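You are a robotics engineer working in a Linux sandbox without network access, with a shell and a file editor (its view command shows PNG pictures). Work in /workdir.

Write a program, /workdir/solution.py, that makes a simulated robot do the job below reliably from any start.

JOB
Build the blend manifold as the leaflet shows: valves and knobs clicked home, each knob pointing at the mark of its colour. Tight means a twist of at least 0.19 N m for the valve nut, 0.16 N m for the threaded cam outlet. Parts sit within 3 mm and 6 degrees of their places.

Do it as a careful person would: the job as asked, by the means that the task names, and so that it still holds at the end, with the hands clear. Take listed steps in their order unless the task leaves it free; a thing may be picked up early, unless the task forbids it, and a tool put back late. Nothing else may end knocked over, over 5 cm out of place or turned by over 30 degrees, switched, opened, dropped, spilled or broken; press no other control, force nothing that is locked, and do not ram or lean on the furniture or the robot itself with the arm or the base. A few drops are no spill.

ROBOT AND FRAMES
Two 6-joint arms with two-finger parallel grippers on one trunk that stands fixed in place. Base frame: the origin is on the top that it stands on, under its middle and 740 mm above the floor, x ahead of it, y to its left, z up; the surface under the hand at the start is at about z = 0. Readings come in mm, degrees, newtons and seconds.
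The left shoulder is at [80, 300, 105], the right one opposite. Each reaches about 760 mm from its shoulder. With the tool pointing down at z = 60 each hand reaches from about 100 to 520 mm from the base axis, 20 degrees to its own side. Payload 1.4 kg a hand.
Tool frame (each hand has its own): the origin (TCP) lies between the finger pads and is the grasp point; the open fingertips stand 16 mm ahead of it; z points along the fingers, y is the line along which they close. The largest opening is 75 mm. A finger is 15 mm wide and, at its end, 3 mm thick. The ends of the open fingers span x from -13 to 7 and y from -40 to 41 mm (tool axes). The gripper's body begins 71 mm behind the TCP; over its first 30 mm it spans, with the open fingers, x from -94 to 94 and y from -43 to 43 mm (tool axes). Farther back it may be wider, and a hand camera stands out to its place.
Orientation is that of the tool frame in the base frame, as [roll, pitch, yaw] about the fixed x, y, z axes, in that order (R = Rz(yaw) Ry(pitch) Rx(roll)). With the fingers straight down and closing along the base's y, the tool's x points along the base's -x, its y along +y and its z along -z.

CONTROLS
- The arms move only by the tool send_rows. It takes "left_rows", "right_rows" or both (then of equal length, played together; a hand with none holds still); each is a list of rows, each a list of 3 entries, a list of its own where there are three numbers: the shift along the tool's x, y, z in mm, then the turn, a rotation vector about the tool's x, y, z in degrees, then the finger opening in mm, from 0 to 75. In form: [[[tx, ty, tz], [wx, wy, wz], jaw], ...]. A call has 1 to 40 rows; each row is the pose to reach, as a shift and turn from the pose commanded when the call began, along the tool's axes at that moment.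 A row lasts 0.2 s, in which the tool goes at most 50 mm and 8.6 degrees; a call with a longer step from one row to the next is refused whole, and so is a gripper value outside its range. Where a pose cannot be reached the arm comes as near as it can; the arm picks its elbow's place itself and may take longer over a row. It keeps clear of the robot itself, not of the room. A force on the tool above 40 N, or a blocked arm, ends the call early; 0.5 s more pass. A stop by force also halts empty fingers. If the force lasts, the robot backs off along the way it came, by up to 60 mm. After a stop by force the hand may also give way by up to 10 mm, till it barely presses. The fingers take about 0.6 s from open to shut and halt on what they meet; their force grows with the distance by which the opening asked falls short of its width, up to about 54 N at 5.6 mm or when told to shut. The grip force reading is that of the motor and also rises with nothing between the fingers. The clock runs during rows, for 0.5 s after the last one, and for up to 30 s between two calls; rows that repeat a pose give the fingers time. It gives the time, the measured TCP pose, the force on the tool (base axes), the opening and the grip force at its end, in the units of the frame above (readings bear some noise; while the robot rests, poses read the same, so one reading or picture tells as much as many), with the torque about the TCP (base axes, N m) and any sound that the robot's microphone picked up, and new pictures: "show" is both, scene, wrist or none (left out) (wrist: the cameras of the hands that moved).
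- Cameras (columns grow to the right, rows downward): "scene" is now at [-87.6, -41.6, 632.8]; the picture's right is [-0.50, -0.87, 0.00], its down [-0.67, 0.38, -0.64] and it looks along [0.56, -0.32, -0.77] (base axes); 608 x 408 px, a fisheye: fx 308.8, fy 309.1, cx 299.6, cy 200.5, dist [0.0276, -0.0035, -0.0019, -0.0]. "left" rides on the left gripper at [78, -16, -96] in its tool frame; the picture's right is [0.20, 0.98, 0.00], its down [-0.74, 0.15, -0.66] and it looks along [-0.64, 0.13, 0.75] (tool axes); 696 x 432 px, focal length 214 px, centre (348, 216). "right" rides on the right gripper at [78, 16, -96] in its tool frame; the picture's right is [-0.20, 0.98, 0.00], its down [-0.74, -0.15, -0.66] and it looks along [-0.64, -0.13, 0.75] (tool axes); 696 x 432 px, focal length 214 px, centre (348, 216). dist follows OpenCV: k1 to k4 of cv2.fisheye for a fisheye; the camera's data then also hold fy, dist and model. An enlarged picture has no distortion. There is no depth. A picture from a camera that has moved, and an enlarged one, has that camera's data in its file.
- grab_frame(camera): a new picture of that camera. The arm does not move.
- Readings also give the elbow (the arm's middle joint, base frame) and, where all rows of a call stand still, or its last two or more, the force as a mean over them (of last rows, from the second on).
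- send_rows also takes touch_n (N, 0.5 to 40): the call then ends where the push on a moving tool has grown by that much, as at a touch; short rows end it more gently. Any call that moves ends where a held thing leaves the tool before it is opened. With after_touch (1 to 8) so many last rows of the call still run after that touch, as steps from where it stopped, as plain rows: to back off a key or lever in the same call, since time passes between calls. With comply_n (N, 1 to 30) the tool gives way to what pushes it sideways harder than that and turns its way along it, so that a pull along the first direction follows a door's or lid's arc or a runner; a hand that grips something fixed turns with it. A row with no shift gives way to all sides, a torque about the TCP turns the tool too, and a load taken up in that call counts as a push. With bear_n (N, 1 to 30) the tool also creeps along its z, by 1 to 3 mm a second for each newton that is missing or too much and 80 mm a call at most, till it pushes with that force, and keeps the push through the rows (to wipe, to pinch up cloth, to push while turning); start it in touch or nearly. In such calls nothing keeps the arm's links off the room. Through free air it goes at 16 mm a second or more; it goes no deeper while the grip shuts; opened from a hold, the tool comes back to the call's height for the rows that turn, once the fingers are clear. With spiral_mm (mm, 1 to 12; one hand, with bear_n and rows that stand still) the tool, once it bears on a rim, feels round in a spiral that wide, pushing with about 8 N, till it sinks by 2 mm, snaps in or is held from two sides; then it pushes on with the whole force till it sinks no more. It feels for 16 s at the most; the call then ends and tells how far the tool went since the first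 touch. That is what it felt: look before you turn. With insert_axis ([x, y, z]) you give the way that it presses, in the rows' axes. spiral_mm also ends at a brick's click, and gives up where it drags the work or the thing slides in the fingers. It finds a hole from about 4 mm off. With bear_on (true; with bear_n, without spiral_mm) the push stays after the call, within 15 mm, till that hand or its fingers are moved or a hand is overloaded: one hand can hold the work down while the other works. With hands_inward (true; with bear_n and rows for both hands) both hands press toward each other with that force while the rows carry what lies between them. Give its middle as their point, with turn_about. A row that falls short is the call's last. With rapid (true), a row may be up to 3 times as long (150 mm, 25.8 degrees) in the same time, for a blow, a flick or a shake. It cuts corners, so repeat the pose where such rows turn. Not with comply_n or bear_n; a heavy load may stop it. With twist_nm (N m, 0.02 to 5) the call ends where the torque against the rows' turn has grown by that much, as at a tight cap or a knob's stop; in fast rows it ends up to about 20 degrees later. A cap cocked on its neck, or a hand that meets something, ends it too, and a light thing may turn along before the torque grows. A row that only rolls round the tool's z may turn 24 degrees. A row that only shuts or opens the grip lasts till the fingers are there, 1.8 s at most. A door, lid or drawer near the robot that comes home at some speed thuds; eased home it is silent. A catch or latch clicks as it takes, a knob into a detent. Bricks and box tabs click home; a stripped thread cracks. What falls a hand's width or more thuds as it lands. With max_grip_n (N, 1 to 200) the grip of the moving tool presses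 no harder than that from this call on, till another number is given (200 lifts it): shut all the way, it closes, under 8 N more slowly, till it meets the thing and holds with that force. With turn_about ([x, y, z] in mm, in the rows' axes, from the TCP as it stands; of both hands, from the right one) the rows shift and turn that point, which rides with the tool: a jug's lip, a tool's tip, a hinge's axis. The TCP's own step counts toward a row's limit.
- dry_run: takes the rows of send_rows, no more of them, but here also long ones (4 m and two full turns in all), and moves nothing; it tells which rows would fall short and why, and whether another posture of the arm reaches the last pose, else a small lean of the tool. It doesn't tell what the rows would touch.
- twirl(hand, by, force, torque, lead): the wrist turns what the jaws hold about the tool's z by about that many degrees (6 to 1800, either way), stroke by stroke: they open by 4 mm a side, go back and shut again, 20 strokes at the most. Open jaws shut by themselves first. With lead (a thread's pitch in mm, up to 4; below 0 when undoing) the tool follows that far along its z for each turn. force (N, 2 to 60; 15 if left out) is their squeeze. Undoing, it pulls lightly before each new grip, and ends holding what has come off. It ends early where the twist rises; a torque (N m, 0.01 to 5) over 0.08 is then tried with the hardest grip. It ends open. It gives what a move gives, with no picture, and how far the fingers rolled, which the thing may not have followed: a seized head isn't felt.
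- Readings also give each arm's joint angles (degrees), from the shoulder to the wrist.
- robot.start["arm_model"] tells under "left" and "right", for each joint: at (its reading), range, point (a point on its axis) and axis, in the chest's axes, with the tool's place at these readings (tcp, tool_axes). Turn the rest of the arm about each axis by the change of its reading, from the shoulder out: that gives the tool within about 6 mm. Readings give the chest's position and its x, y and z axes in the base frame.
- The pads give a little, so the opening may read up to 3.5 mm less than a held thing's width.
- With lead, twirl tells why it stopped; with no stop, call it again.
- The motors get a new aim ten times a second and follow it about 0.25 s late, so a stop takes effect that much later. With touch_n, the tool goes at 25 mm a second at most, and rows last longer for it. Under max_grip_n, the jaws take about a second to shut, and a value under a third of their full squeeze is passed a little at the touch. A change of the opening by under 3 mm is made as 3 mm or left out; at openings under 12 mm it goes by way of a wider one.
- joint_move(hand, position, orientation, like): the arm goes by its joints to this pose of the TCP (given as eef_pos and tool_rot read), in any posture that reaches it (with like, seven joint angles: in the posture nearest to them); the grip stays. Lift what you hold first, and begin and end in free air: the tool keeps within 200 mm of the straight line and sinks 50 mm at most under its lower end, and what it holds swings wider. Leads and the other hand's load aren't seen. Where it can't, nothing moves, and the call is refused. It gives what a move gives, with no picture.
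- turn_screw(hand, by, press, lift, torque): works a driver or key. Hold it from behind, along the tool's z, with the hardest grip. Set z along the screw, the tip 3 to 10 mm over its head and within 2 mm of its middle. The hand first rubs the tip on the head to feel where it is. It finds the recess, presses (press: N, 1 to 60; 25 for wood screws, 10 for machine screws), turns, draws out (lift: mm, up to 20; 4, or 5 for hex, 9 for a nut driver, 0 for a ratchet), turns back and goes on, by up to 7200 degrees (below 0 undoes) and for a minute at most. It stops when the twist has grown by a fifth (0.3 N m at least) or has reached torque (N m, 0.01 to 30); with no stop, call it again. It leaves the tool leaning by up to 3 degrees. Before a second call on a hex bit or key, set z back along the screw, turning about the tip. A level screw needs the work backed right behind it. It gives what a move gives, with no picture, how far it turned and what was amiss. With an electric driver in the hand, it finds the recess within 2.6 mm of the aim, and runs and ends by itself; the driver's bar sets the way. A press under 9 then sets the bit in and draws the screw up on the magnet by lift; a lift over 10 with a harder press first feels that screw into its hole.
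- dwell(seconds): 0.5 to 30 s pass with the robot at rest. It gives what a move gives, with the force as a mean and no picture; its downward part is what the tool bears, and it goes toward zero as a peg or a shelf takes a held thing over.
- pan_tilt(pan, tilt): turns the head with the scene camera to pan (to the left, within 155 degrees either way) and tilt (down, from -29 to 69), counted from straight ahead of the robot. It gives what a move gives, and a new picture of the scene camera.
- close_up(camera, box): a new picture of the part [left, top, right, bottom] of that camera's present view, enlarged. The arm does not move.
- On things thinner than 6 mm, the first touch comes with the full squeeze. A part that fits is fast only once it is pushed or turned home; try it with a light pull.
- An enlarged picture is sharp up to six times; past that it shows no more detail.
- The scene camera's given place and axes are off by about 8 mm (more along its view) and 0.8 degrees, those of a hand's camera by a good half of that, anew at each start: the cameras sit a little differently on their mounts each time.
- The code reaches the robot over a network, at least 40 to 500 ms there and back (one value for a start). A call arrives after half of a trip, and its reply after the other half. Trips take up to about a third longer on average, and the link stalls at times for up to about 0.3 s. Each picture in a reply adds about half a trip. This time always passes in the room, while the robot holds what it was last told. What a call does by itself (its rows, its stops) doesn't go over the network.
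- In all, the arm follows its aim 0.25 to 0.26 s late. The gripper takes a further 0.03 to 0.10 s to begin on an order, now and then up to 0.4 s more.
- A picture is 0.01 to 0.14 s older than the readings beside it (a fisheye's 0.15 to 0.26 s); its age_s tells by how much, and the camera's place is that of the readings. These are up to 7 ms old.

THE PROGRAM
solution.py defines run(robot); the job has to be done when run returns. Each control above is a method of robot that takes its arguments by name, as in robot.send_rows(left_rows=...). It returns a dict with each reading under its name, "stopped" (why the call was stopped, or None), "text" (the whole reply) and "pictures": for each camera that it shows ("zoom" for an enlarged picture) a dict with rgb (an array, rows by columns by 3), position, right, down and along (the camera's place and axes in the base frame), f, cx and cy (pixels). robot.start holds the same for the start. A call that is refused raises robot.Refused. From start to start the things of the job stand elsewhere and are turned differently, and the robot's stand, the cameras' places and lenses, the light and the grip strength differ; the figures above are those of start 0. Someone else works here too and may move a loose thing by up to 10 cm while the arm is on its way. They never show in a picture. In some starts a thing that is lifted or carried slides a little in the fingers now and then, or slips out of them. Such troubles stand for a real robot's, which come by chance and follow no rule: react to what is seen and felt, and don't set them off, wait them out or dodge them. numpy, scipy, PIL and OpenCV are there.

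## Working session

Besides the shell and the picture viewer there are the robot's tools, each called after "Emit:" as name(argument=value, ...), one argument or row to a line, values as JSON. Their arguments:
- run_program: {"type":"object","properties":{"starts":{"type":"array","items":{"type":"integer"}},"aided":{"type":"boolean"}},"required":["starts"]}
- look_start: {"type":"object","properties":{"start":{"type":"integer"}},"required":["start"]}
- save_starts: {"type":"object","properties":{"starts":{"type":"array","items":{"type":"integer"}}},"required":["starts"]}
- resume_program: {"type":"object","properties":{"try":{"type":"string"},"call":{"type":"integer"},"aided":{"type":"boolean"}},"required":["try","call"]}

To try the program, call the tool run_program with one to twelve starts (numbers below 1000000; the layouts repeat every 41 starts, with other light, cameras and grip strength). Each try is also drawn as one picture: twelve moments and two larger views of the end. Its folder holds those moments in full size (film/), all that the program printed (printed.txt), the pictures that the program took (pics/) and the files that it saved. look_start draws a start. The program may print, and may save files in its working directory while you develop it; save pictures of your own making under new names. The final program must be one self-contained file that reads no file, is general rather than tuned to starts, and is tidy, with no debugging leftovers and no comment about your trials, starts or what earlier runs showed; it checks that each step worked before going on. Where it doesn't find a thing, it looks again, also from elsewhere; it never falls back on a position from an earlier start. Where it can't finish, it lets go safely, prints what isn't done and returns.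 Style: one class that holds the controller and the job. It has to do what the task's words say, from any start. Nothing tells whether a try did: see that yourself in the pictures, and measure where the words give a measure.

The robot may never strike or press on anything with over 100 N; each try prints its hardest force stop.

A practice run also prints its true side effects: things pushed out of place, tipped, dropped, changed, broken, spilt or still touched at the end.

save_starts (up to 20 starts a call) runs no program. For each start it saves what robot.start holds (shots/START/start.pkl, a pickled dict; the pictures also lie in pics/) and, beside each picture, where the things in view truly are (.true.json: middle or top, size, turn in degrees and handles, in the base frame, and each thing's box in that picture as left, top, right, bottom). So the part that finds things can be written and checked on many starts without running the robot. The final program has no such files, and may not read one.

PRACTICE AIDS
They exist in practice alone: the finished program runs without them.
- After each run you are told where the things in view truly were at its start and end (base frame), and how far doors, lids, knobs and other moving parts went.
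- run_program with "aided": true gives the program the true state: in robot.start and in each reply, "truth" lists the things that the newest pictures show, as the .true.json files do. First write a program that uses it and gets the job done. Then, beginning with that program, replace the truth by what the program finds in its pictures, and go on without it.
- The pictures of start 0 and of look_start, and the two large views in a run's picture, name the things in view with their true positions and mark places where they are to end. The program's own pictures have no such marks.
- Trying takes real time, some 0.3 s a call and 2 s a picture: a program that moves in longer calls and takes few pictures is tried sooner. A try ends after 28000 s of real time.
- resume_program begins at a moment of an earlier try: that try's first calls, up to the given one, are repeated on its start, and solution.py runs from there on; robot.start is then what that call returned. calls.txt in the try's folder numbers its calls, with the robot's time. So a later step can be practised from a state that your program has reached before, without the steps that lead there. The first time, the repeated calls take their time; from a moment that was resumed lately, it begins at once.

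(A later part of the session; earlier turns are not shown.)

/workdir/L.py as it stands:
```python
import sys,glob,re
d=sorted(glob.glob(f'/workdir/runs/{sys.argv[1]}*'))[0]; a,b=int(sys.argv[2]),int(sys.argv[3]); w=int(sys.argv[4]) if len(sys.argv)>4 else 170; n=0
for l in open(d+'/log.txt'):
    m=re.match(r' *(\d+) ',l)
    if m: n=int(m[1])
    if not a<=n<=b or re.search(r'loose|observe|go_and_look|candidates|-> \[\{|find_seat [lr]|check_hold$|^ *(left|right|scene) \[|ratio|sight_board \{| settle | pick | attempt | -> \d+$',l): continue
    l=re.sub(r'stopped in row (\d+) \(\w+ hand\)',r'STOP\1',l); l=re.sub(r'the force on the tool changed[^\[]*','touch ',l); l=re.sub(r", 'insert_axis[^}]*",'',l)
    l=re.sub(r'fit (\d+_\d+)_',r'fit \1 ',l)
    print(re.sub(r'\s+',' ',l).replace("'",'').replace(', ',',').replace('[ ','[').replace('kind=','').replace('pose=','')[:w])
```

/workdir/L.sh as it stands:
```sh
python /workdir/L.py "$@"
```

```bash
cd /workdir && sh L.sh 061_start27 316 1900 130 | cut -c1-130 | grep -E "===|TIP|PREP|etback|SETBACK|-> \{|set_down|screw" | head -70; grep DRY runs/061_start27/log.txt | head -1 | cut -c1-1200
```

```text
 319 -> {nut [309.8 -596.1 9.5] t0 h0} 
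 319 TIP 2.612244897959182 
 327 set_down [200. -570. 22.] t80 h45 
 335 -> {nut [200. -570. 21.] t90 h45} 
 338 -> {nut [165.9 -327.2 10.3] t0 h0} 
 338 TIP inf 
 338 SETBACK there is no room to hold the nut that way 
 338 PREP FAILED there is no room to hold the nut that way 
 341 === STEP 6 
 341 -> {hand=right hold=[0.2 0. 12. ] t170 h-180 stage=None cost=0.58} 
 344 -> {nut [213. -217.6 9.6] t0 h0} 
 344 -> {hand=right hold=[0.2 0. 12. ] t170 h-180 stage=None cost=0.58} 
 366 -> {nut [351.3 -143.1 66.2] t1 h178} 
 366 screw {nut [351.3 -143.1 66.2] t1 h178} 112.50 
 434 -> {nut [351.4 -143.2 60.6] t0 h178} 
 434 === STEP 7 
 434 -> {hand=right hold=[-0.2 0. 11.9] t170 h-0 stage=None cost=2.24} 
 437 -> {nut [165.7 -327.7 10.3] t0 h0} 
 437 -> {hand=right hold=[-0.2 0. 11.9] t170 h-0 stage=None cost=2.24} 
 460 -> {nut [351. -218. 66.2] t1 h179} 
 460 screw {nut [351. -218. 66.2] t1 h179} 37.50 
 539 -> {nut [351.2 -218.2 60.1] t0 h178} 
 539 === STEP 8 
 539 -> {hand=right hold=[2.4 0. 13.1] t130 h-180 stage=None cost=7.05} 
 542 -> {hand=right hold=[2.4 0. 13.1] t130 h-180 stage=None cost=7.10} 
 545 -> {nut [218.1 -587.2 21. ] t89 h46} 
 545 -> {hand=right hold=[2.4 0. 13.1] t130 h-180 stage=None cost=6.99} 
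 566 -> {nut [351.2 -293.2 66. ] t1 h179} 
 566 screw {nut [351.2 -293.2 66. ] t1 h179} -37.50 
 633 -> {nut [350.9 -293. 59.7] t1 h178} 
 341  DRY 60 -430 ["right hand would fall short: row 2, 3, 4, 5, 6, 7 (row 2: the arm would meet the robot's body; short by 8.0 mm and 0.0 degrees; no clear posture reaches the last pose from here)", 'right hand would fall short: row 1, 2, 3, 4, 5, 6, 7 (row 1: joint 6 at its end (1 is at the shoulder); short by 46.0 mm and 25.0 degrees; no clear posture reaches the last pose from here)', 'right hand would fall short: row 1, 2, 3, 4, 5, 6, 7 (row 1: joint 6 at its end (1 is at the shoulder); short by 92.0 mm and 103.0 degrees; no clear posture reaches the last pose from here)', "right hand would fall short: row 2, 3, 4, 5, 6, 7 (row 2: the arm would meet the robot's body; short by 7.0 mm and 0.0 degrees; no clear posture reaches the last pose from here; it does with the tool turned by [11.0, 11.0, 0.0] degrees about the base axes)"]
```

```bash
cd /workdir && ls && cat build.sh && wc -l p?.py blend.py && awk 'length>120' blend.py | wc -l && cat stub_job.txt
```

```text
D.npy
L.py
L.sh
S.py
__pycache__
a.txt
b.txt
bak5
bak6
bak7
bak8
bak9
blend.py
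build.sh
cal.pkl
cal2.pkl
dev.py
devrun.py
e1.py
e2.py
e3.py
ed.py
fits
m1.png
m2.png
mech.py
mem.txt
mont.py
p1.py
p1_old.py.txt
p2.py
p3.py
p4.py
p5.py
p6.py
parts.pkl
pics
refac.py
refac2.py
resume.txt
runs
sets.pkl
shots
show.py
showm.py
solution.py
start0
stiff.pkl
stub_job.txt
t1.py
t10.py
t11.py
t12.py
t13.py
t14.py
t15.py
t16.py
t17.py
t18.py
t19.py
t2.py
t20.py
t21.py
t22.py
t23.py
t24.py
t25.py
t26.py
t27.py
t28.py
t29.py
t3.py
t30.py
t31.py
t32.py
t33.py
t34.py
t35.py
t36.py
t37.py
t38.py
t39.py
t4.py
t40.py
t41.py
t42.py
t43.py
t44.py
t45.py
t46.py
t47.py
t48.py
t49.py
t5.py
t50.py
t51.py
t52.py
t6.py
t60.py
t61.py
t62.py
t63.py
t64.py
t65.py
t66.py
t67.py
t68.py
t69.py
t7.py
t70.py
t71.py
t8.py
t9.py
v1.py
var.txt
vt.py
vw.py
cd /workdir; cat p[0-9].py > blend.py
   331 p1.py
   209 p2.py
   151 p3.py
   176 p4.py
   512 p5.py
   512 p6.py
  1891 blend.py
  3782 total
0
import os; os.environ["OPENBLAS_NUM_THREADS"]="1"
import sys; sys.path.insert(0,'/workdir')
from devrun import *
def run(robot): job(robot,13)
```

```bash
cd /workdir && mkdir -p bak10 && cp p?.py bak10/ && cat p4.py
```

```text
# ---------------------------------------------------------------- room to move

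CELL, CORNER, GRID = 2.0, np.array([-400.0, -1150.0]), (800, 1050)


def cells_of(points):
    """Row and column of the plan of the table under each point."""
    return np.clip((points[..., :2] - CORNER) / CELL + 0.5, 0, np.array(GRID) - 1).astype(int)


def plan_points():
    rows, columns = np.indices(GRID, np.float32)
    return np.dstack([rows * CELL + CORNER[0], columns * CELL + CORNER[1], np.zeros(GRID)]).astype(np.float32)


def table_outline(views):
    """The table's top as a flat piece: the hull of the largest stretch of wood in these views."""
    points, wood = plan_points(), np.zeros(GRID, np.uint8)
    for view in views:
        wood |= cv2.remap(view.maps["wood"], project(view, points).astype(np.float32), None, cv2.INTER_LINEAR) > 0.7
    _, labels, stats, _ = cv2.connectedComponentsWithStats(cv2.erode(wood, np.ones((5, 5))))
    corners = cv2.convexHull(points[labels == np.argmax(stats[1:, 4]) + 1, :2].copy())[:, 0]
    return prism("wood", cv2.approxPolyDP(corners, 3, True)[:, 0], (0,))


def obstacle_map(things, walls):
    """The faces of the walls and, for some heights, how far every cell lies from the things that reach that high."""
    heights = np.zeros(GRID, np.float32)
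    for top, points in sorted(((float(points[:, 2].max()), points) for points in things), key=lambda entry: entry[0]):
        fill_hull(heights, (points[:, 1::-1] - CORNER[::-1]) / CELL, top)
    levels = np.array([9.5, 11, 17.3, 20, 29, 38, 47, 62, 70, 85, 101, 160, 215, 270, 500, 900])
    tops = [heights[(heights > low) & (heights <= high)].max(initial=0) for low, high in zip(np.r_[0, levels], levels)]
    return Record(walls=[np.float32(np.unique(ConvexHull(points).equations.round(4), axis=0)) for points in walls],
                  layers=[(top, CELL * (cv2.distanceTransform(np.uint8(heights <= low), cv2.DIST_L2, 5) - 1).clip(0))
                          for low, top in zip(np.r_[0, levels], tops) if top > 0])


def room_aside(obstacles, points):
    """Distance of each point from the obstacles; below zero inside them."""
    cells, flat = cells_of(points).reshape(-1, 2), points.reshape(-1, 3).astype(np.float32)
    index, heights = cells[:, 0] * GRID[1] + cells[:, 1], flat[:, 2].copy()
    room = np.min([(faces[:, :3] @ flat.T + faces[:, 3:]).max(0) for faces in obstacles.walls], axis=0) - 1.5
    for top, distances in obstacles.layers:
        aside, over = distances.take(index), heights - top
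        room = np.minimum(room, np.where(aside > 0, np.hypot(aside, over.clip(0)), over))
    return room.reshape(points.shape[:-1])


def room_at(obstacles, points):
    """Distance of each point from the obstacles and the table."""
    return np.minimum(room_aside(obstacles, points), points[..., 2])


def room_for(obstacles, hand, joints, jaw, load=None):
    """How much room the hand, its load and the forearm have to spare at each set of joint angles."""
    frames, (points, margins) = link_frames(hand, joints), hand_points(hand.side, round(jaw))
    room = (room_at(obstacles, carried(frames[-1], points)) - margins).min(-1)
    for link, points in FOREARM_POINTS.items():
        room = np.minimum(room, room_at(obstacles, carried(frames[link], points)).min(-1) - 12)
    if load is not None:
        room = np.minimum(room, room_at(obstacles, carried(frames[-1] @ load.hold, PART_POINTS[load.kind])).min(-1))
    return room


# ---------------------------------------------------------------- ways to hold a part

WIDTHS = {"ball": 16, "valve": 17.4, "nut": 42, "outlet": 23.6, **dict.fromkeys(COLOURS, 32)}
# How far down a part's axis the fingertips may reach, and the corners (x, z) of their pads in the tool frame.
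LOWEST_PINCH = {"valve": -1.9, "outlet": 2.5, "nut": -5, **dict.fromkeys(COLOURS, -5)}
PAD = np.array([(6.5, 16), (-5.5, 16), (-18, 0), (6.5, 0)])
FLANGES = {"valve": Record(height=-6.6, width=28), "outlet": Record(height=-7.3, width=33.5)}
LEANS = {"ball": [0], "valve": range(-60, 111, 10), "outlet": range(-70, 111, 10)}
# The wrist gives way under a push and cocks the part, the more so the more the hand leans.
PRESSING_LEAN = {"valve": 25, **dict.fromkeys(COLOURS, 35)}
LIFT = 35
STOP_COST = 5
DRAG = 45
ATTEMPTS = 8


def lean_of(holds):
    return np.degrees(np.arctan2(-holds[..., 0, 2], -holds[..., 2, 2]))


def is_from_top(lean):
    """Whether the fingers can stay above a part's flange at this lean."""
    return (lean > -77) & (lean < 120)


def hold_of(kind, lean, depth=11, pointer=0):
    """Pose of a part in the tool frame, its axis leaning by so much from the fingers' direction."""
    reaches = (PAD[:4 if kind == "valve" else 2] - (0, 11)) @ (np.sin(np.radians(lean)), np.cos(np.radians(lean)))
    pinch = FLANGES[kind].height if kind in FLANGES else 0
    if kind != "ball" and is_from_top(lean):
        pinch = LOWEST_PINCH[kind] + reaches.max()
    hold = frame((0, 0, depth)) @ turned("y", lean) @ turned("x", 180) @ frame((0, 0, -pinch), (0, 0, pointer))
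    across = carried(hold, PARTS[kind].points)[:, 1]
    return shifted(hold, (0, -(across.min() + across.max()) / 2, 0))


def width_of(kind, holds):
    """How wide a part is between the fingers."""
    if kind in FLANGES:
        return np.where(is_from_top(lean_of(holds)), WIDTHS[kind], FLANGES[kind].width)
    return np.ptp(carried(holds, PARTS[kind].points)[..., 1], axis=-1).round()


def is_tumbled(part):
    return min(abs(tilt_of(part.pose) - tilt) for tilt, _ in RESTS[part.kind]) > 45


@lru_cache(maxsize=None)
def holds_of(kind, all_round):
    """The holds worth trying, and what speaks against each; all_round adds those that only serve to move a part."""
    leans = LEANS.get(kind, range(-60, 61, 10))
    depths = (11, 13, 16) if kind == "ball" else (11, 13)
    pointers = (-30, -15, 0, 15, 30, 150, 180, 210) if kind in COLOURS else (0,)
    choices = [(lean, depth, pointer) for lean in leans for depth in depths for pointer in pointers]
    if all_round and kind != "ball":
        steps = range(130, 276, 12) if kind in FLANGES else range(75, 286, 15)
        choices += [(wrapped(lean), 12, pointer) for lean in steps for pointer in pointers]
    if all_round and kind in COLOURS:
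        choices += [(lean, 12, side * pointer)
                    for lean in range(-95, 96, 10) for side in (-1, 1) for pointer in (50, 80, 100, 130)]
    costs = [0.2 * (depth - 11) ** 2 + abs(np.sin(np.radians(pointer))) + (abs(pointer) > 90)
             + min(abs(lean), 60) / 30 * (kind not in FLANGES) for lean, depth, pointer in choices]
    return np.array([hold_of(kind, *choice) for choice in choices]), np.array(costs)


def spins_of(kind):
    """The turns that leave a part looking the same."""
    spins = turned("z", [0] if kind in COLOURS else np.arange(0, 360, 15))
    if kind == "ball":
        spins = (spins[:, None] @ turned("y", np.arange(-48, 49, 12))).reshape(-1, 4, 4)
    return spins


def backed_off(tools, length):
    """The tool raised as steeply as it can be without a finger passing through what lies between the two."""
    closing = tools[..., :3, 1]
    way = UP - closing * closing[..., 2:]
    return shifted(tools, length * way / (np.linalg.norm(way, axis=-1, keepdims=True) + 1e-9))


def grips_at(obstacles, hand, kind, pose, holds, lift=LIFT):
    """For each hold of a part in this pose: the best tool pose, how wide to open there, and what speaks against it."""
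    tools = pose @ spins_of(kind) @ inverse(holds)[:, None]
    joints, tilts = joints_for(hand, tools), 180 - tilt_of(tools)
    reach = np.minimum(joint_room(joints), joint_room(joints_for(hand, backed_off(tools, lift))))
    slopes = np.degrees(np.arcsin(abs(tools[..., 2, 1]).clip(0, 1)))
    from_shoulder = np.linalg.norm(carried(tools, np.array([-40, 0, -40])) - hand.base[:3, 3], axis=-1)
    costs = (14 - reach).clip(0) / 5 + (tilts / 35) ** 2 + slopes / 8 + (160 - from_shoulder).clip(0) / 8
    for posture in hand.mishaps:
        costs += 4 * (abs(joints - posture).max(-1) < 12)
    costs[(reach < 3) | (slopes > 35) | (tilts > 80)] = np.inf
    widths, jaws = width_of(kind, holds), np.zeros(costs.shape)
    for width in set(widths):
        for gap, allowance in ((0, -1), (4.5, -1), (9, 1.5)):
            keep = np.isfinite(costs) & (widths == width)[:, None]
            room = room_for(obstacles, hand, joints[keep], width + 2 * gap)
            costs[keep] += np.where(room > allowance, (3 - room).clip(0) / 3, np.inf if allowance < 0 else 1.5)
            jaws[keep] = np.where(room > allowance, width + 2 * gap, jaws[keep])
    best = np.arange(len(holds)), np.argmin(costs, axis=1)
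    return Record(tools=tools[best], jaws=jaws[best], costs=costs[best])


def lined_up(kind, pose, goal):
    """The pose at the goal that a part in this pose reaches with the least turn."""
    if kind in COLOURS:
        return goal
    axis = np.zeros(3) if kind == "ball" else np.cross(pose[:3, 2], goal[:3, 2])
    sine = np.linalg.norm(axis)
    turn = axis / (sine + 1e-12) * np.degrees(np.arctan2(sine, pose[:3, 2] @ goal[:3, 2]))
    return nudged(pose, np.r_[goal[:3, 3] - pose[:3, 3], turn])
```

```bash
cd /workdir && sed -n 1,290p p6.py
```

```text
    # ------------------------------------------------------------ planning

    def seat(self, y, height):
        return self.manifold @ posed((0, y, height), 180)

    def table_margin(self, points):
        """How far points lie inside the table's edge."""
        edges = ConvexHull(self.table.points[:, :2]).equations
        return -(points[..., :2] @ edges[:, :2].T + edges[:, 2]).max(-1)

    def stages(self, obstacles, kind, all_round):
        """Some poses in which a part could be set down on a free spot of the table."""
        points = plan_points()[::5, ::5].reshape(-1, 3)
        room = np.minimum(room_aside(obstacles, points), self.table_margin(points) - 50)
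        reaches = np.array([np.linalg.norm((points - hand.base[:3, 3])[:, :2], axis=1) for hand in self.hands])
        spots = []
        for reach in (reaches.max(0), *reaches, reaches.max(0), *reaches, reaches.max(0)):
            merits = room.clip(0, 100) - (abs(reach - 330) - 80).clip(0) + self.random.uniform(0, 15, len(room))
            merits[(room < 40) | (points[:, 0] < 110)] -= 1000
            spots.append(points[np.argmax(merits)])
            room = np.minimum(room, np.linalg.norm(points - spots[-1], axis=1) / 2 + 25)
        rests = RESTS[kind] + TIPPED.get(kind, ()) if all_round else STAGING_RESTS.get(kind, RESTS[kind])
        return [pose for spot in spots for tilt, height, *spin in rests
                for pose in resting_poses(kind, spot + height * UP, tilt, *spin)[::3]]

    def plan(self, part, y, all_round=False):
        """The first move of the best way to a seat: hand, hold and goal. The way may have stops for new holds."""
        def costs_at(pose, lift=LIFT):
            return np.concatenate([grips_at(obstacles, hand, kind, pose, holds, lift).costs for hand in self.hands])

        kind, obstacles, all_round = part.kind, self.obstacles(without=part), all_round or is_tumbled(part)
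        holds, drawbacks = holds_of(kind, all_round)
        drawbacks = np.tile(drawbacks, 2) + self.doubt(2 * len(holds))
        heights, switching = HEIGHTS[kind], np.repeat([hand is not self.hand for hand in self.hands], len(holds))
        first = costs_at(part.pose) + drawbacks + switching
        last = 2 * costs_at(self.seat(y, heights.low), heights.look - heights.low)
        is_unfit = (abs(lean_of(holds)) > PRESSING_LEAN.get(kind, 180)) | (width_of(kind, holds) > WIDTHS[kind])
        last[np.tile(is_unfit, 2)] = np.inf
        if not np.isfinite(last.min()):
            raise Setback(f"there is no room to fit the {kind}")
        routes = [(first + last, None)]
        if first.min() + last.min() + STOP_COST < routes[0][0].min():
            stages = self.stages(obstacles, kind, all_round)
            placing = np.array([costs_at(stage) for stage in stages])
            picking = np.array([costs_at(landed(kind, stage)) for stage in stages]) if all_round else placing
            picking = picking + drawbacks + STOP_COST
            onward = (picking + last).min(1)
            for _ in range(2):
                onward = np.minimum(onward, (picking + (placing + onward[:, None]).min(0)).min(1))
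            routes += [(first + costs + rest + distance(stage[:3, 3], part.pose[:3, 3]) / 400, stage)
                       for stage, costs, rest in zip(stages, placing, onward)]
        costs, stage = min(routes, key=lambda route: route[0].min())
        best = np.argmin(costs)
        if not np.isfinite(costs[best]):
            return None if all_round else self.plan(part, y, True)
        return Record(hand=self.hands[best // len(holds)], hold=holds[best % len(holds)], stage=stage, cost=costs[best])

    def best_grip(self, hand, kind, pose, hold, lift=LIFT, without=None):
        grips = grips_at(self.obstacles(without), hand, kind, pose, hold[None], lift)
        if not np.isfinite(grips.costs[0]):
            raise Setback(f"there is no room to hold the {kind} that way")
        return grips.tools[0], grips.jaws[0]

    def nearest_hand(self, place):
        return min(self.hands, key=lambda hand: max(distance(place, hand.base[:3, 3]), 480) + (hand is not self.hand))

    # ------------------------------------------------------------ finding parts

    def lookouts(self):
        """Places for the hands' cameras to search: first those that the scene camera cannot see."""
        places = [carried(self.manifold, (100, y, 0)) for y in (100, -100)]
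        places += [carried(self.leaflet, (-15, y, 0)) for y in (-210, -70, 70, 210)]
        places += [carried(self.manifold, (0, y, BLOCK_TOP)) for y in (-70, 70)]
        places += [(x, y * side, 0) for side in (-1, 1) for x, y in ((120, 430), (190, 330))]
        places += [(x, y * side, 0) for side in (-1, 1) for x, y in ((200, 120), (420, 150), (450, 450), (250, 650))]
        return np.array(places + [carried(self.manifold, (-110, 0, 0))], float)

    def candidates(self, kind):
        """The loose parts of a kind; if none is known, it looks again from the head and then with the hands."""
        def known():
            return [part for part in self.loose if part.kind == kind]

        if not known() or self.setbacks % 2:
            self.park(self.hand)
            for place in SURVEY:
                self.observe(self.look_from_head(place))
        for place in self.lookouts():
            if known():
                break
            hand = self.nearest_hand(place)
            with suppress(Setback):
                self.go_and_look(hand, place, 15, 250)
                self.observe(self.look(hand))
        if not known():
            raise Setback(f"no {kind} is to be seen")
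        return known()

    def is_ball_on_plate(self, part):
        x, y, z = carried(inverse(self.manifold), part.pose[:3, 3])
        return part.kind == "ball" and abs(x) < 60 and -172 < y < 182 and z < BLOCK_TOP

    def inspect(self, part, hand):
        """Measures a part from close by, and takes note of what lies round it; None if it is gone."""
        place = part.pose[:3, 3]
        self.go_and_look(hand, place, 45 if is_tumbled(part) else 20)
        self.observe(self.look(hand))
        nearest = min(self.loose, key=lambda other: distance(other.pose[:3, 3], place), default=None)
        if nearest is not None and distance(nearest.pose[:3, 3], place) < 18:
            place = nearest.pose[:3, 3]
            self.loose = [other for other in self.loose if other is not nearest]
        view = self.zoom(hand, place[None], 48)
        kinds = [kind for kind in self.kinds_left() if COLOUR_OF[kind] == COLOUR_OF[part.kind]]
        hidden, pixel = self.clutter(view) | self.covered(view, self.loose), project(view, place)
        if self.is_ball_on_plate(part):
            found = ball_on_plate(view, self.manifold, 0.72)
        else:
            found = match_part(view, hidden, kinds, self.fallen, pixel, self.level_at(view, pixel), 16)
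        if found is not None:
            self.loose.append(found)
        return found if found is not None and found.kind == part.kind else None

    def find_seat(self, hand, y):
        """A view of a seat, and the manifold's pose as the hand now reckons it."""
        seat = self.seat(y, BLOCK_TOP)
        view = self.zoom(hand, carried(seat, circle(80, 0)), 0)
        parts = self.seated + [part for part in self.loose if part.pose[2, 3] > BLOCK_TOP]
        bosses = silhouette(view, BOSSES, self.manifold, 1) & ~silhouette(view, BORE_MOUTHS, self.manifold, 3)
        fit = fit_edges(view, self.covered(view, parts) | bosses, MANIFOLD, self.manifold,
                        (1.5, 1.5, 1, 0.3, 0.3, 0.4), 4, False, seat[:3, 3])
        return view, fit.pose if fit.support > 0.45 else self.manifold

    def examine(self, kind, y):
        """The part of this kind that is seen on a seat; None if there is none."""
        heights = HEIGHTS[kind]
        place = self.seat(y, max(heights.home, BOSS_TOP))[:3, 3]
        hand = self.nearest_hand(place)
        self.go_and_look(hand, place, 0 if kind == "ball" else 38 if kind in COLOURS else 50)
        view, manifold = self.find_seat(hand, y)
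        view = seen_from(self.zoom(hand, place[None], 40), manifold)
        if kind == "ball":
            top = np.all([silhouette(view, [lathe("any", disc)], frame((0, y, 0)), 0)
                          for disc in ((4.5, heights.home + 6), (8.5, BOSS_TOP))], axis=0) & ~view.hidden
            if top.sum() < 30:
                raise Setback("the camera does not see into the bore")
            rim = silhouette(view, BLOCK_FACE, np.eye(4), 0) & (view.maps["grey"] > 0.6)
            ratio = np.median(view.rgb[top]) / np.median(view.rgb[rim])
            return Record(kind=kind, pose=self.seat(y, heights.home)) if ratio > 0.2 else None
        model = PARTS[kind]
        model = shape(model.solids[1:], model.prints[:1]) if kind in ("valve", "outlet") else model
        turns = np.arange(0, 360, 10) if kind in COLOURS else [180]
        fits = []
        for height in sorted({heights.home, heights.set_on, heights.set_on + 6}):
            match = slide_match(view, view.hidden, model, posed((0, y, height), turns), 1.25, 2)
            if match.likeness > 0.55:
                match.pose[:3, 3], wobble = (0, y, height), 1 if height == heights.home else 5
                fits.append(fit_edges(view, view.hidden, model, match.pose, (0.5, 0.5, 4, wobble, wobble, 8),
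                                      pivot=np.array([0, y, min(height, BOSS_TOP) if kind == "valve" else height])))
        best = max(fits, key=lambda fit: fit.support, default=Record(support=0))
        return Record(kind=kind, pose=self.manifold @ best.pose, seen=1) if best.support > 0.4 else None

    # ------------------------------------------------------------ picking and placing

    def shut_on(self, hand, kind, hold):
        self.set_jaw(hand, 0, max_grip_n=20 if kind == "ball" else 200)
        if not self.is_holding(hand, kind, hold):
            raise Setback(f"the fingers did not shut on the {kind}")

    def last_look(self, part, hand, others):
        """How far a part lies from its known place, as the hand over it sees it; zero if the view is blocked."""
        model = PARTS[part.kind]
        view = self.zoom(hand, carried(part.pose, model.points), 15)
        if self.is_ball_on_plate(part):
            found = ball_on_plate(view, self.manifold, 0.6)
        else:
            view.maps["white"] = np.maximum(view.maps["white"], view.maps["black"])  # the hand casts a shadow
            hidden = self.covered(view, others) | self.manifold_sides(view) & (part.pose[2, 3] < BLOCK_TOP)
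            match = slide_match(view, hidden, model, part.pose[None], 1.25, 14)
            sight, shift = (match.pose - view.camera)[:3, 3], (match.pose - part.pose)[:3, 3]
            shift -= sight * (shift @ sight) / (sight @ sight) * (1 - sight[2] ** 2 / (sight @ sight)) ** 2
            wobble = 4 if part.pose[2, 3] > BOSS_TOP else 0.5
            fit = fit_edges(view, hidden, model, shifted(part.pose, shift), (2.5, 2.5, 2.5, wobble, wobble, 2))
            found = fit if fit.support > 0.4 else None
        if found is not None and distance(found.pose[:3, 3], part.pose[:3, 3]) < 10:
            return (found.pose - part.pose)[:3, 3]
        beam = np.linspace(part.pose[:3, 3], view.camera[:3, 3], 40)[5:]
        if room_aside(self.obstacles(without=part), beam).min() > 2:
            raise Setback(f"the {part.kind} is no longer where it was")
        return np.zeros(3)

    def pick(self, part, hand, hold):
        """Shuts the hand on a part, after a last look at it, and lifts it. A posture in which that fails is noted."""
        kind = part.kind
        tool, jaw = self.best_grip(hand, kind, part.pose, hold, without=part)
        self.take_turn(hand)
        hand.jaw = jaw
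        hand.mishaps.append(joints_for(hand, tool))
        self.travel(hand, joints_for(hand, backed_off(tool, LIFT)))
        others = [other for other in self.loose if other is not part]
        tool = shifted(tool, self.last_look(part, hand, others))
        self.settle(hand, backed_off(tool, 16))
        self.approach(hand, tool)
        if distance(tool[:3, 3], self.tool(hand)[:3, 3]) > 5:
            raise Setback(f"the fingers met something on the way to the {kind}")
        hold = shifted(hold, (0, 0, (tool - self.tool(hand))[:3, 3] @ tool[:3, 2]))
        self.shut_on(hand, kind, hold)
        self.loose, self.held = others, Record(kind=kind, hand=hand, hold=hold)
        self.rise(hand)
        hand.mishaps.pop()
        self.check_hold()

    def check_hold(self):
        """Measures how the part lies in the fingers."""
        kind, hand, hold = self.held.kind, self.held.hand, self.held.hold
        view = self.zoom(hand, carried(self.tool(hand) @ hold, PART_POINTS[kind]), 12)
        axes = turned("y", np.degrees(np.arctan2(hold[0, 2], hold[2, 2])))
        turns = {"ball": (0.01, 0.01, 0.01), "valve": (4, 6, 0.01)}.get(kind, (0.7, 6, 6 if kind in COLOURS else 0.01))
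        fit = fit_edges(seen_from(view, self.tool(hand) @ axes), view.hidden, PARTS[kind], inverse(axes) @ hold,
                        (1.5, 0.7, 1.5, *turns), 4)
        if fit.support > 0.4:
            self.held.hold = axes @ fit.pose

    def held_pose(self):
        return self.tool(self.held.hand) @ self.held.hold

    def tool_for(self, goal):
        """The nearest tool pose that has the held part at the goal."""
        return lined_up(self.held.kind, self.held_pose(), goal) @ inverse(self.held.hold)

    def let_go(self, hand, jaw):
        self.ease(hand)
        self.held = None
        self.set_jaw(hand, jaw)
        self.rise(hand)

    def set_down(self, stage):
        kind, hand = self.held.kind, self.held.hand
        tool, jaw = self.best_grip(hand, kind, stage, self.held.hold)
        self.travel(hand, joints_for(hand, backed_off(tool, LIFT)))
        self.check_hold()
        self.glide(hand, self.tool_for(shifted(stage, 12 * UP)))
        self.approach(hand, self.tool_for(shifted(stage, -5 * UP)))
        if self.held_pose()[2, 3] > stage[2, 3] + 7:
            raise Setback(f"something is in the way of the {kind}")
        self.loose.append(Record(kind=kind, pose=landed(kind, stage), seen=1))
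        self.let_go(hand, jaw)
        return self.loose[-1]

    def lower_onto_seat(self, y, radius):
        """Lowers the held part onto its seat, till it clicks if it is one that does.

        If it meets the rim, it is tried again on a circle round the spot.
        """
        def goal(height, aside=(0, 0, 0)):
            return self.tool_for(manifold @ posed(np.add(aside, (0, y, height)), 180))

        kind, hand, heights = self.held.kind, self.held.hand, HEIGHTS[self.held.kind]
        self.check_hold()
        manifold = self.find_seat(hand, y)[1]
        self.settle(hand, goal(heights.clear))
        for aside in (np.zeros(3), *circle(radius, 0, count=6)[[0, 3, 1, 4, 2, 5]]):
            self.settle(hand, goal(heights.near, aside), 0.6)
            self.approach(hand, goal(heights.set_on - 3 * (kind != "ball"), aside))
            is_down = (inverse(manifold) @ self.held_pose())[2, 3] < heights.set_on + 3.5
            if is_down and (kind not in CLICKING or self.press(hand, heights)):
                return True
        self.glide(hand, goal(heights.look))
        return False

    def insert(self, y):
        """Carries the held part to its seat, fits it and lets go."""
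        kind, hand, heights = self.held.kind, self.held.hand, HEIGHTS[self.held.kind]
        tool, jaw = self.best_grip(hand, kind, self.seat(y, heights.low), self.held.hold, heights.look - heights.low)
        self.travel(hand, joints_for(hand, shifted(tool, (heights.look - heights.low) * UP)))
        self.clicked, self.turned = False, 0
        if not any(self.lower_onto_seat(y, radius) for radius in (1.8, 3.2)):
            raise Setback(f"the {kind} does not go onto its seat")
        self.seated.append(Record(kind=kind, pose=self.seat(y, heights.home if kind == "ball" else heights.set_on)))
        self.let_go(hand, jaw)

    def press(self, hand, heights):
        """Presses the held part down, harder if it has gone in but not home; tells whether it clicked.

        Each soft joint is led by as much as it will yield, so that the push does not cock the part.
        """
        for force, highest in ((18, np.inf), (30, heights.home + 8)):
            rest, height = hand.aim, self.held_pose()[2, 3]
            if not self.clicked and height < highest:
                joints = joints_for(hand, rest)
                slopes = approx_fprime(joints, lambda angles: (tool_pose(hand, angles) @ self.held.hold)[2, 3], 1e-3)
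```

```bash
cd /workdir && sed -n 290,512p p6.py
```

```text
                slopes = approx_fprime(joints, lambda angles: (tool_pose(hand, angles) @ self.held.hold)[2, 3], 1e-3)
                lead = tool_pose(hand, joints - YIELD * force * np.degrees(slopes) / 1000)
                self.run_line(hand, shifted(lead, (heights.home - 5 - height) * UP), 1.5, touch_n=force)
                self.run_line(hand, shifted(rest, (self.held_pose()[2, 3] - height) * UP), 6)
                self.ease(hand)
        return self.clicked

    def drag(self, part):
        """Draws a part that cannot be taken where it lies to where it can, with the fingertips on its top."""
        obstacles, points = self.obstacles(without=part), carried(part.pose, PART_POINTS[part.kind])
        top = points[points[:, 2] > points[:, 2].max() - 2].mean(0)
        starts = [grips_at(obstacles, hand, "ball", frame(top), hold_of("ball", 0, 16)[None]) for hand in self.hands]
        best = Record(cost=np.inf)
        for way in turned("z", np.arange(0, 360, 20))[:, :3, 0]:
            shifts = np.linspace(0, DRAG, 10)[:, None] * way
            room, moved = room_aside(obstacles, points[:, None] + shifts + 2 * UP), shifted(part.pose, shifts[-1])
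            overlap = (room < 0).mean(0)
            if overlap.max() > overlap[0] + 0.05 or self.table_margin(moved[:3, 3]) < 45:
                continue
            cost = self.awkwardness(part, moved) + 20 * overlap.sum() - min(room[:, -1].min(), 25) / 10
            for hand, start in zip(self.hands, starts):
                joints = joints_for(hand, np.array([shifted(start.tools[0], shift) for shift in shifts]))
                if (cost + start.costs[0] < best.cost and joint_room(joints).min() > 2
                        and room_for(obstacles, hand, joints, 8).min() > -1):
                    best = Record(cost=cost + start.costs[0], hand=hand, tool=start.tools[0], shift=shifts[-1])
        if not np.isfinite(best.cost):
            raise Setback(f"there is no way to take the {part.kind} to its seat")
        hand = best.hand
        self.take_turn(hand)
        hand.jaw = 8
        self.travel(hand, joints_for(hand, backed_off(best.tool, LIFT)))
        self.settle(hand, backed_off(best.tool, 10))
        self.approach(hand, shifted(best.tool, -8 * UP))
        self.shift(hand, best.shift, 3, bear_n=4)
        self.rise(hand)
        part.pose = shifted(part.pose, best.shift)

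    def bring(self, kind, y, part):
        """Brings this part, or else one of its kind, to a seat; it is set down on the way where it needs a new hold."""
        is_measured = part is not None
        for _ in range(12):
            part = part or min(self.candidates(kind),
                               key=lambda other: (other.pose[2, 3] < BLOCK_TOP, self.awkwardness(other)))
            move = self.plan(part, y)
            hand = move.hand if move else self.nearest_hand(part.pose[:3, 3])
            if not is_measured or hand is not self.hand and part.pose[2, 3] < BOSS_TOP:
                part = self.inspect(part, hand)
                is_measured = part is not None
            elif move is None:
                self.drag(part)
                is_measured = False
            else:
                self.pick(part, hand, move.hold)
                if move.stage is None:
                    return self.insert(y)
                part, is_measured = self.set_down(move.stage), False
        raise Setback(f"the {kind} does not get to its seat")

    def awkwardness(self, part, pose=None):
        """How hard it is to take a part where it lies, or in another pose."""
        obstacles, (holds, drawbacks) = self.obstacles(without=part), holds_of(part.kind, is_tumbled(part))
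        costs = [grips_at(obstacles, hand, part.kind, part.pose if pose is None else pose, holds).costs + drawbacks
                 for hand in self.hands]
        return min(np.min(costs), 20) + float(self.doubt(()))

    # ------------------------------------------------------------ screwing

    def plan_stroke(self, part, y):
        """Hand, hold and headings of the longest stroke that turns a part on its seat."""
        obstacles, headings, best = self.obstacles(without=part), np.arange(540, -180, -3), Record(merit=-np.inf)
        for hand in self.hands:
            for lean in (0, -10, 10, -20, 20, -30, 30, -40, 40):
                hold = hold_of(part.kind, lean)
                tools = self.seat(y, HEIGHTS[part.kind].home) @ turned("z", headings) @ inverse(hold)
                joints = joints_for(hand, tools)
                free = np.minimum(joint_room(joints), joint_room(joints_for(hand, backed_off(tools, LIFT)))) > 5
                free[free] = room_for(obstacles, hand, joints[free], WIDTHS[part.kind] + 16) > 1
                stroke = max(np.split(headings, np.flatnonzero(~free)), key=len)[1:]
                merit = min(len(stroke), 51) - 1.5 * abs(lean) - 3 * (hand is not self.hand)
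                if len(stroke) > 10 and merit > best.merit:
                    middle = stroke[max(len(stroke) - 51, 0) // 2:][:51]
                    best = Record(merit=merit, hand=hand, hold=hold, headings=middle)
        if not np.isfinite(best.merit):
            raise Setback(f"there is no room to turn the {part.kind}")
        return best.hand, best.hold, best.headings

    def twist(self, hand):
        return self.read(hand, "torque")[2]

    def screw(self, part, y):
        """Screws a part down stroke by stroke, until the twist shows that it is tight."""
        def tools(headings):
            sunk = np.minimum(PITCH * (self.turned + stroke[0] - headings) / 360, heights.set_on - heights.home)
            seats = shifted(posed((0, y, heights.set_on), 180 + headings), -np.multiply.outer(sunk, UP))
            return manifold @ seats @ inverse(hold)

        def heading():
            angle = heading_of((inverse(manifold) @ self.tool(hand) @ hold)[:3, 0]) - 180
            return stroke.mean() + wrapped(angle - stroke.mean())

        def turn(headings, limit):
            """Turns through these headings; tells whether the twist reached its limit."""
            poses = shifted(tools(headings), -UP * (self.turned < 100))
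            stopped = self.send(hand, self.asked(hand, poses), twist_nm=limit)
            if not self.is_holding(hand, kind, hold):
                raise Setback(f"the fingers slid off the {kind}")
            if stopped and "torque" not in stopped:
                raise Setback("a stroke was stopped: " + stopped)
            return bool(stopped)

        kind, heights, manifold = part.kind, HEIGHTS[part.kind], self.manifold
        hand, hold, stroke = self.plan_stroke(part, y)
        self.take_turn(hand)
        hand.jaw = jaw = WIDTHS[kind] + 16
        self.travel(hand, joints_for(hand, backed_off(tools(stroke[0]), LIFT)))
        manifold = self.find_seat(hand, y)[1]
        self.settle(hand, backed_off(tools(stroke[0]), 16))
        self.approach(hand, tools(stroke[0]))
        running, strain = [0.08], 0
        while strain < 5:
            if self.turned > THREAD + OVERRUN:
                raise Setback(f"the {kind} turns without getting tight")
            self.settle(hand, tools(stroke[0]))
            self.shut_on(hand, kind, hold)
            start = heading()
            free = stroke[self.turned + start - stroke < THREAD - 100]
            if len(free) > 6 and not turn(np.r_[free[:4], free[5::2], free[-1]], 0.15):
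                running.append(self.twist(hand))
            angle = heading() if len(free) < len(stroke) or heading() > stroke[-1] + 8 else stroke[-1]
            while angle > stroke[-1] and strain < 5:
                angle -= 2 if self.twist(hand) > np.median(running) + 0.07 else 6
                if turn(np.array([angle] * 2), 0.3):
                    angle, strain = heading(), strain + 3
                excess = self.twist(hand) - np.median(running)
                strain += (excess > 0.17) + 5 * (excess > 0.33)
            self.turned += start - heading()
            self.set_jaw(hand, jaw)
            if strain < 5:
                self.send(hand, self.asked(hand, tools(np.r_[np.arange(heading(), stroke[0], 7.5), stroke[0]])))
        self.rise(hand)

    # ------------------------------------------------------------ the job

    def sits_right(self, part):
        """Whether a part on its seat is home, or ready to be screwed down."""
        heights, pose = HEIGHTS[part.kind], inverse(self.manifold) @ part.pose
        if part.kind in THREADED:
            return pose[2, 3] < heights.set_on + PLACE_TOLERANCE and self.turned < THREAD + OVERRUN
        if part.kind in COLOURS and not (self.clicked and abs(heading_of(-pose[:3, 0])) < TURN_TOLERANCE):
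            return False
        return pose[2, 3] < heights.home + PLACE_TOLERANCE

    def attempt(self, number):
        """Does a step of the leaflet, from wherever an earlier attempt has left it, and checks it."""
        kind, y = STEPS[number]
        self.kind = kind
        part = self.examine(kind, y) if self.setbacks else None
        if part is None or not self.sits_right(part):
            del self.seated[number:]
            self.bring(kind, y, part)
            part = self.examine(kind, y)
            if part is None or not self.sits_right(part):
                raise Setback(f"the {kind} does not sit right")
        self.seated[number:] = [part]
        if kind in THREADED:
            self.screw(part, y)
            part = self.examine(kind, y)
            if part is None or part.pose[2, 3] > HEIGHTS[kind].home + PLACE_TOLERANCE:
                raise Setback(f"the {kind} is not screwed home")
        self.seated[number:] = [Record(kind=kind, pose=self.seat(y, HEIGHTS[kind].home))]
        self.loose = [part for part in self.loose if part.kind in self.kinds_left()]

    def put_away(self):
        """Sets the held part down wherever that is easiest."""
        kind, hand, obstacles = self.held.kind, self.held.hand, self.obstacles()
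        stages = self.stages(obstacles, kind, True)
        costs = [grips_at(obstacles, hand, kind, stage, self.held.hold[None]).costs[0] + tilt_of(stage) / 15
                 for stage in stages]
        self.set_down(stages[np.argmin(costs + self.doubt(len(costs)))])

    def recover(self):
        """Empties the hand safely and draws it back. From now on a part of the present kind may have fallen over."""
        hand = self.hand
        self.fallen.add(self.kind)
        for _ in range(3):
            if self.held and self.is_holding(**vars(self.held)):
                with suppress(Setback):
                    self.rise(hand)
                    self.put_away()
        self.held = None
        with suppress(Setback):
            self.set_jaw(hand, hand.jaw or self.read(hand, "width") + 10)
            self.rise(hand)

    def insist(self, step, *arguments):
        """Runs a step, and runs it again after each setback or degenerate fit, up to a limit."""
        self.clicked = False
        for hand in self.hands:
            hand.mishaps = []
        for self.setbacks in range(ATTEMPTS):
            try:
                return step(*arguments)
            except (Setback, ValueError) as setback:
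                print(f"Setback: {setback}.")
                self.recover()
        raise Setback("a step has failed again and again")

    def build(self):
        done = 0
        try:
            self.insist(self.prepare)
            while done < len(STEPS):
                self.insist(self.attempt, done)
                done += 1
            print("The manifold is built.")
        except Setback as setback:
            print(f"Stopped, as {setback}. Not fitted:", ", ".join(kind for kind, _ in STEPS[done:]))
        with suppress(Setback):
            self.park(self.hand)


def run(robot):
    ManifoldBuilder(robot).build()
```

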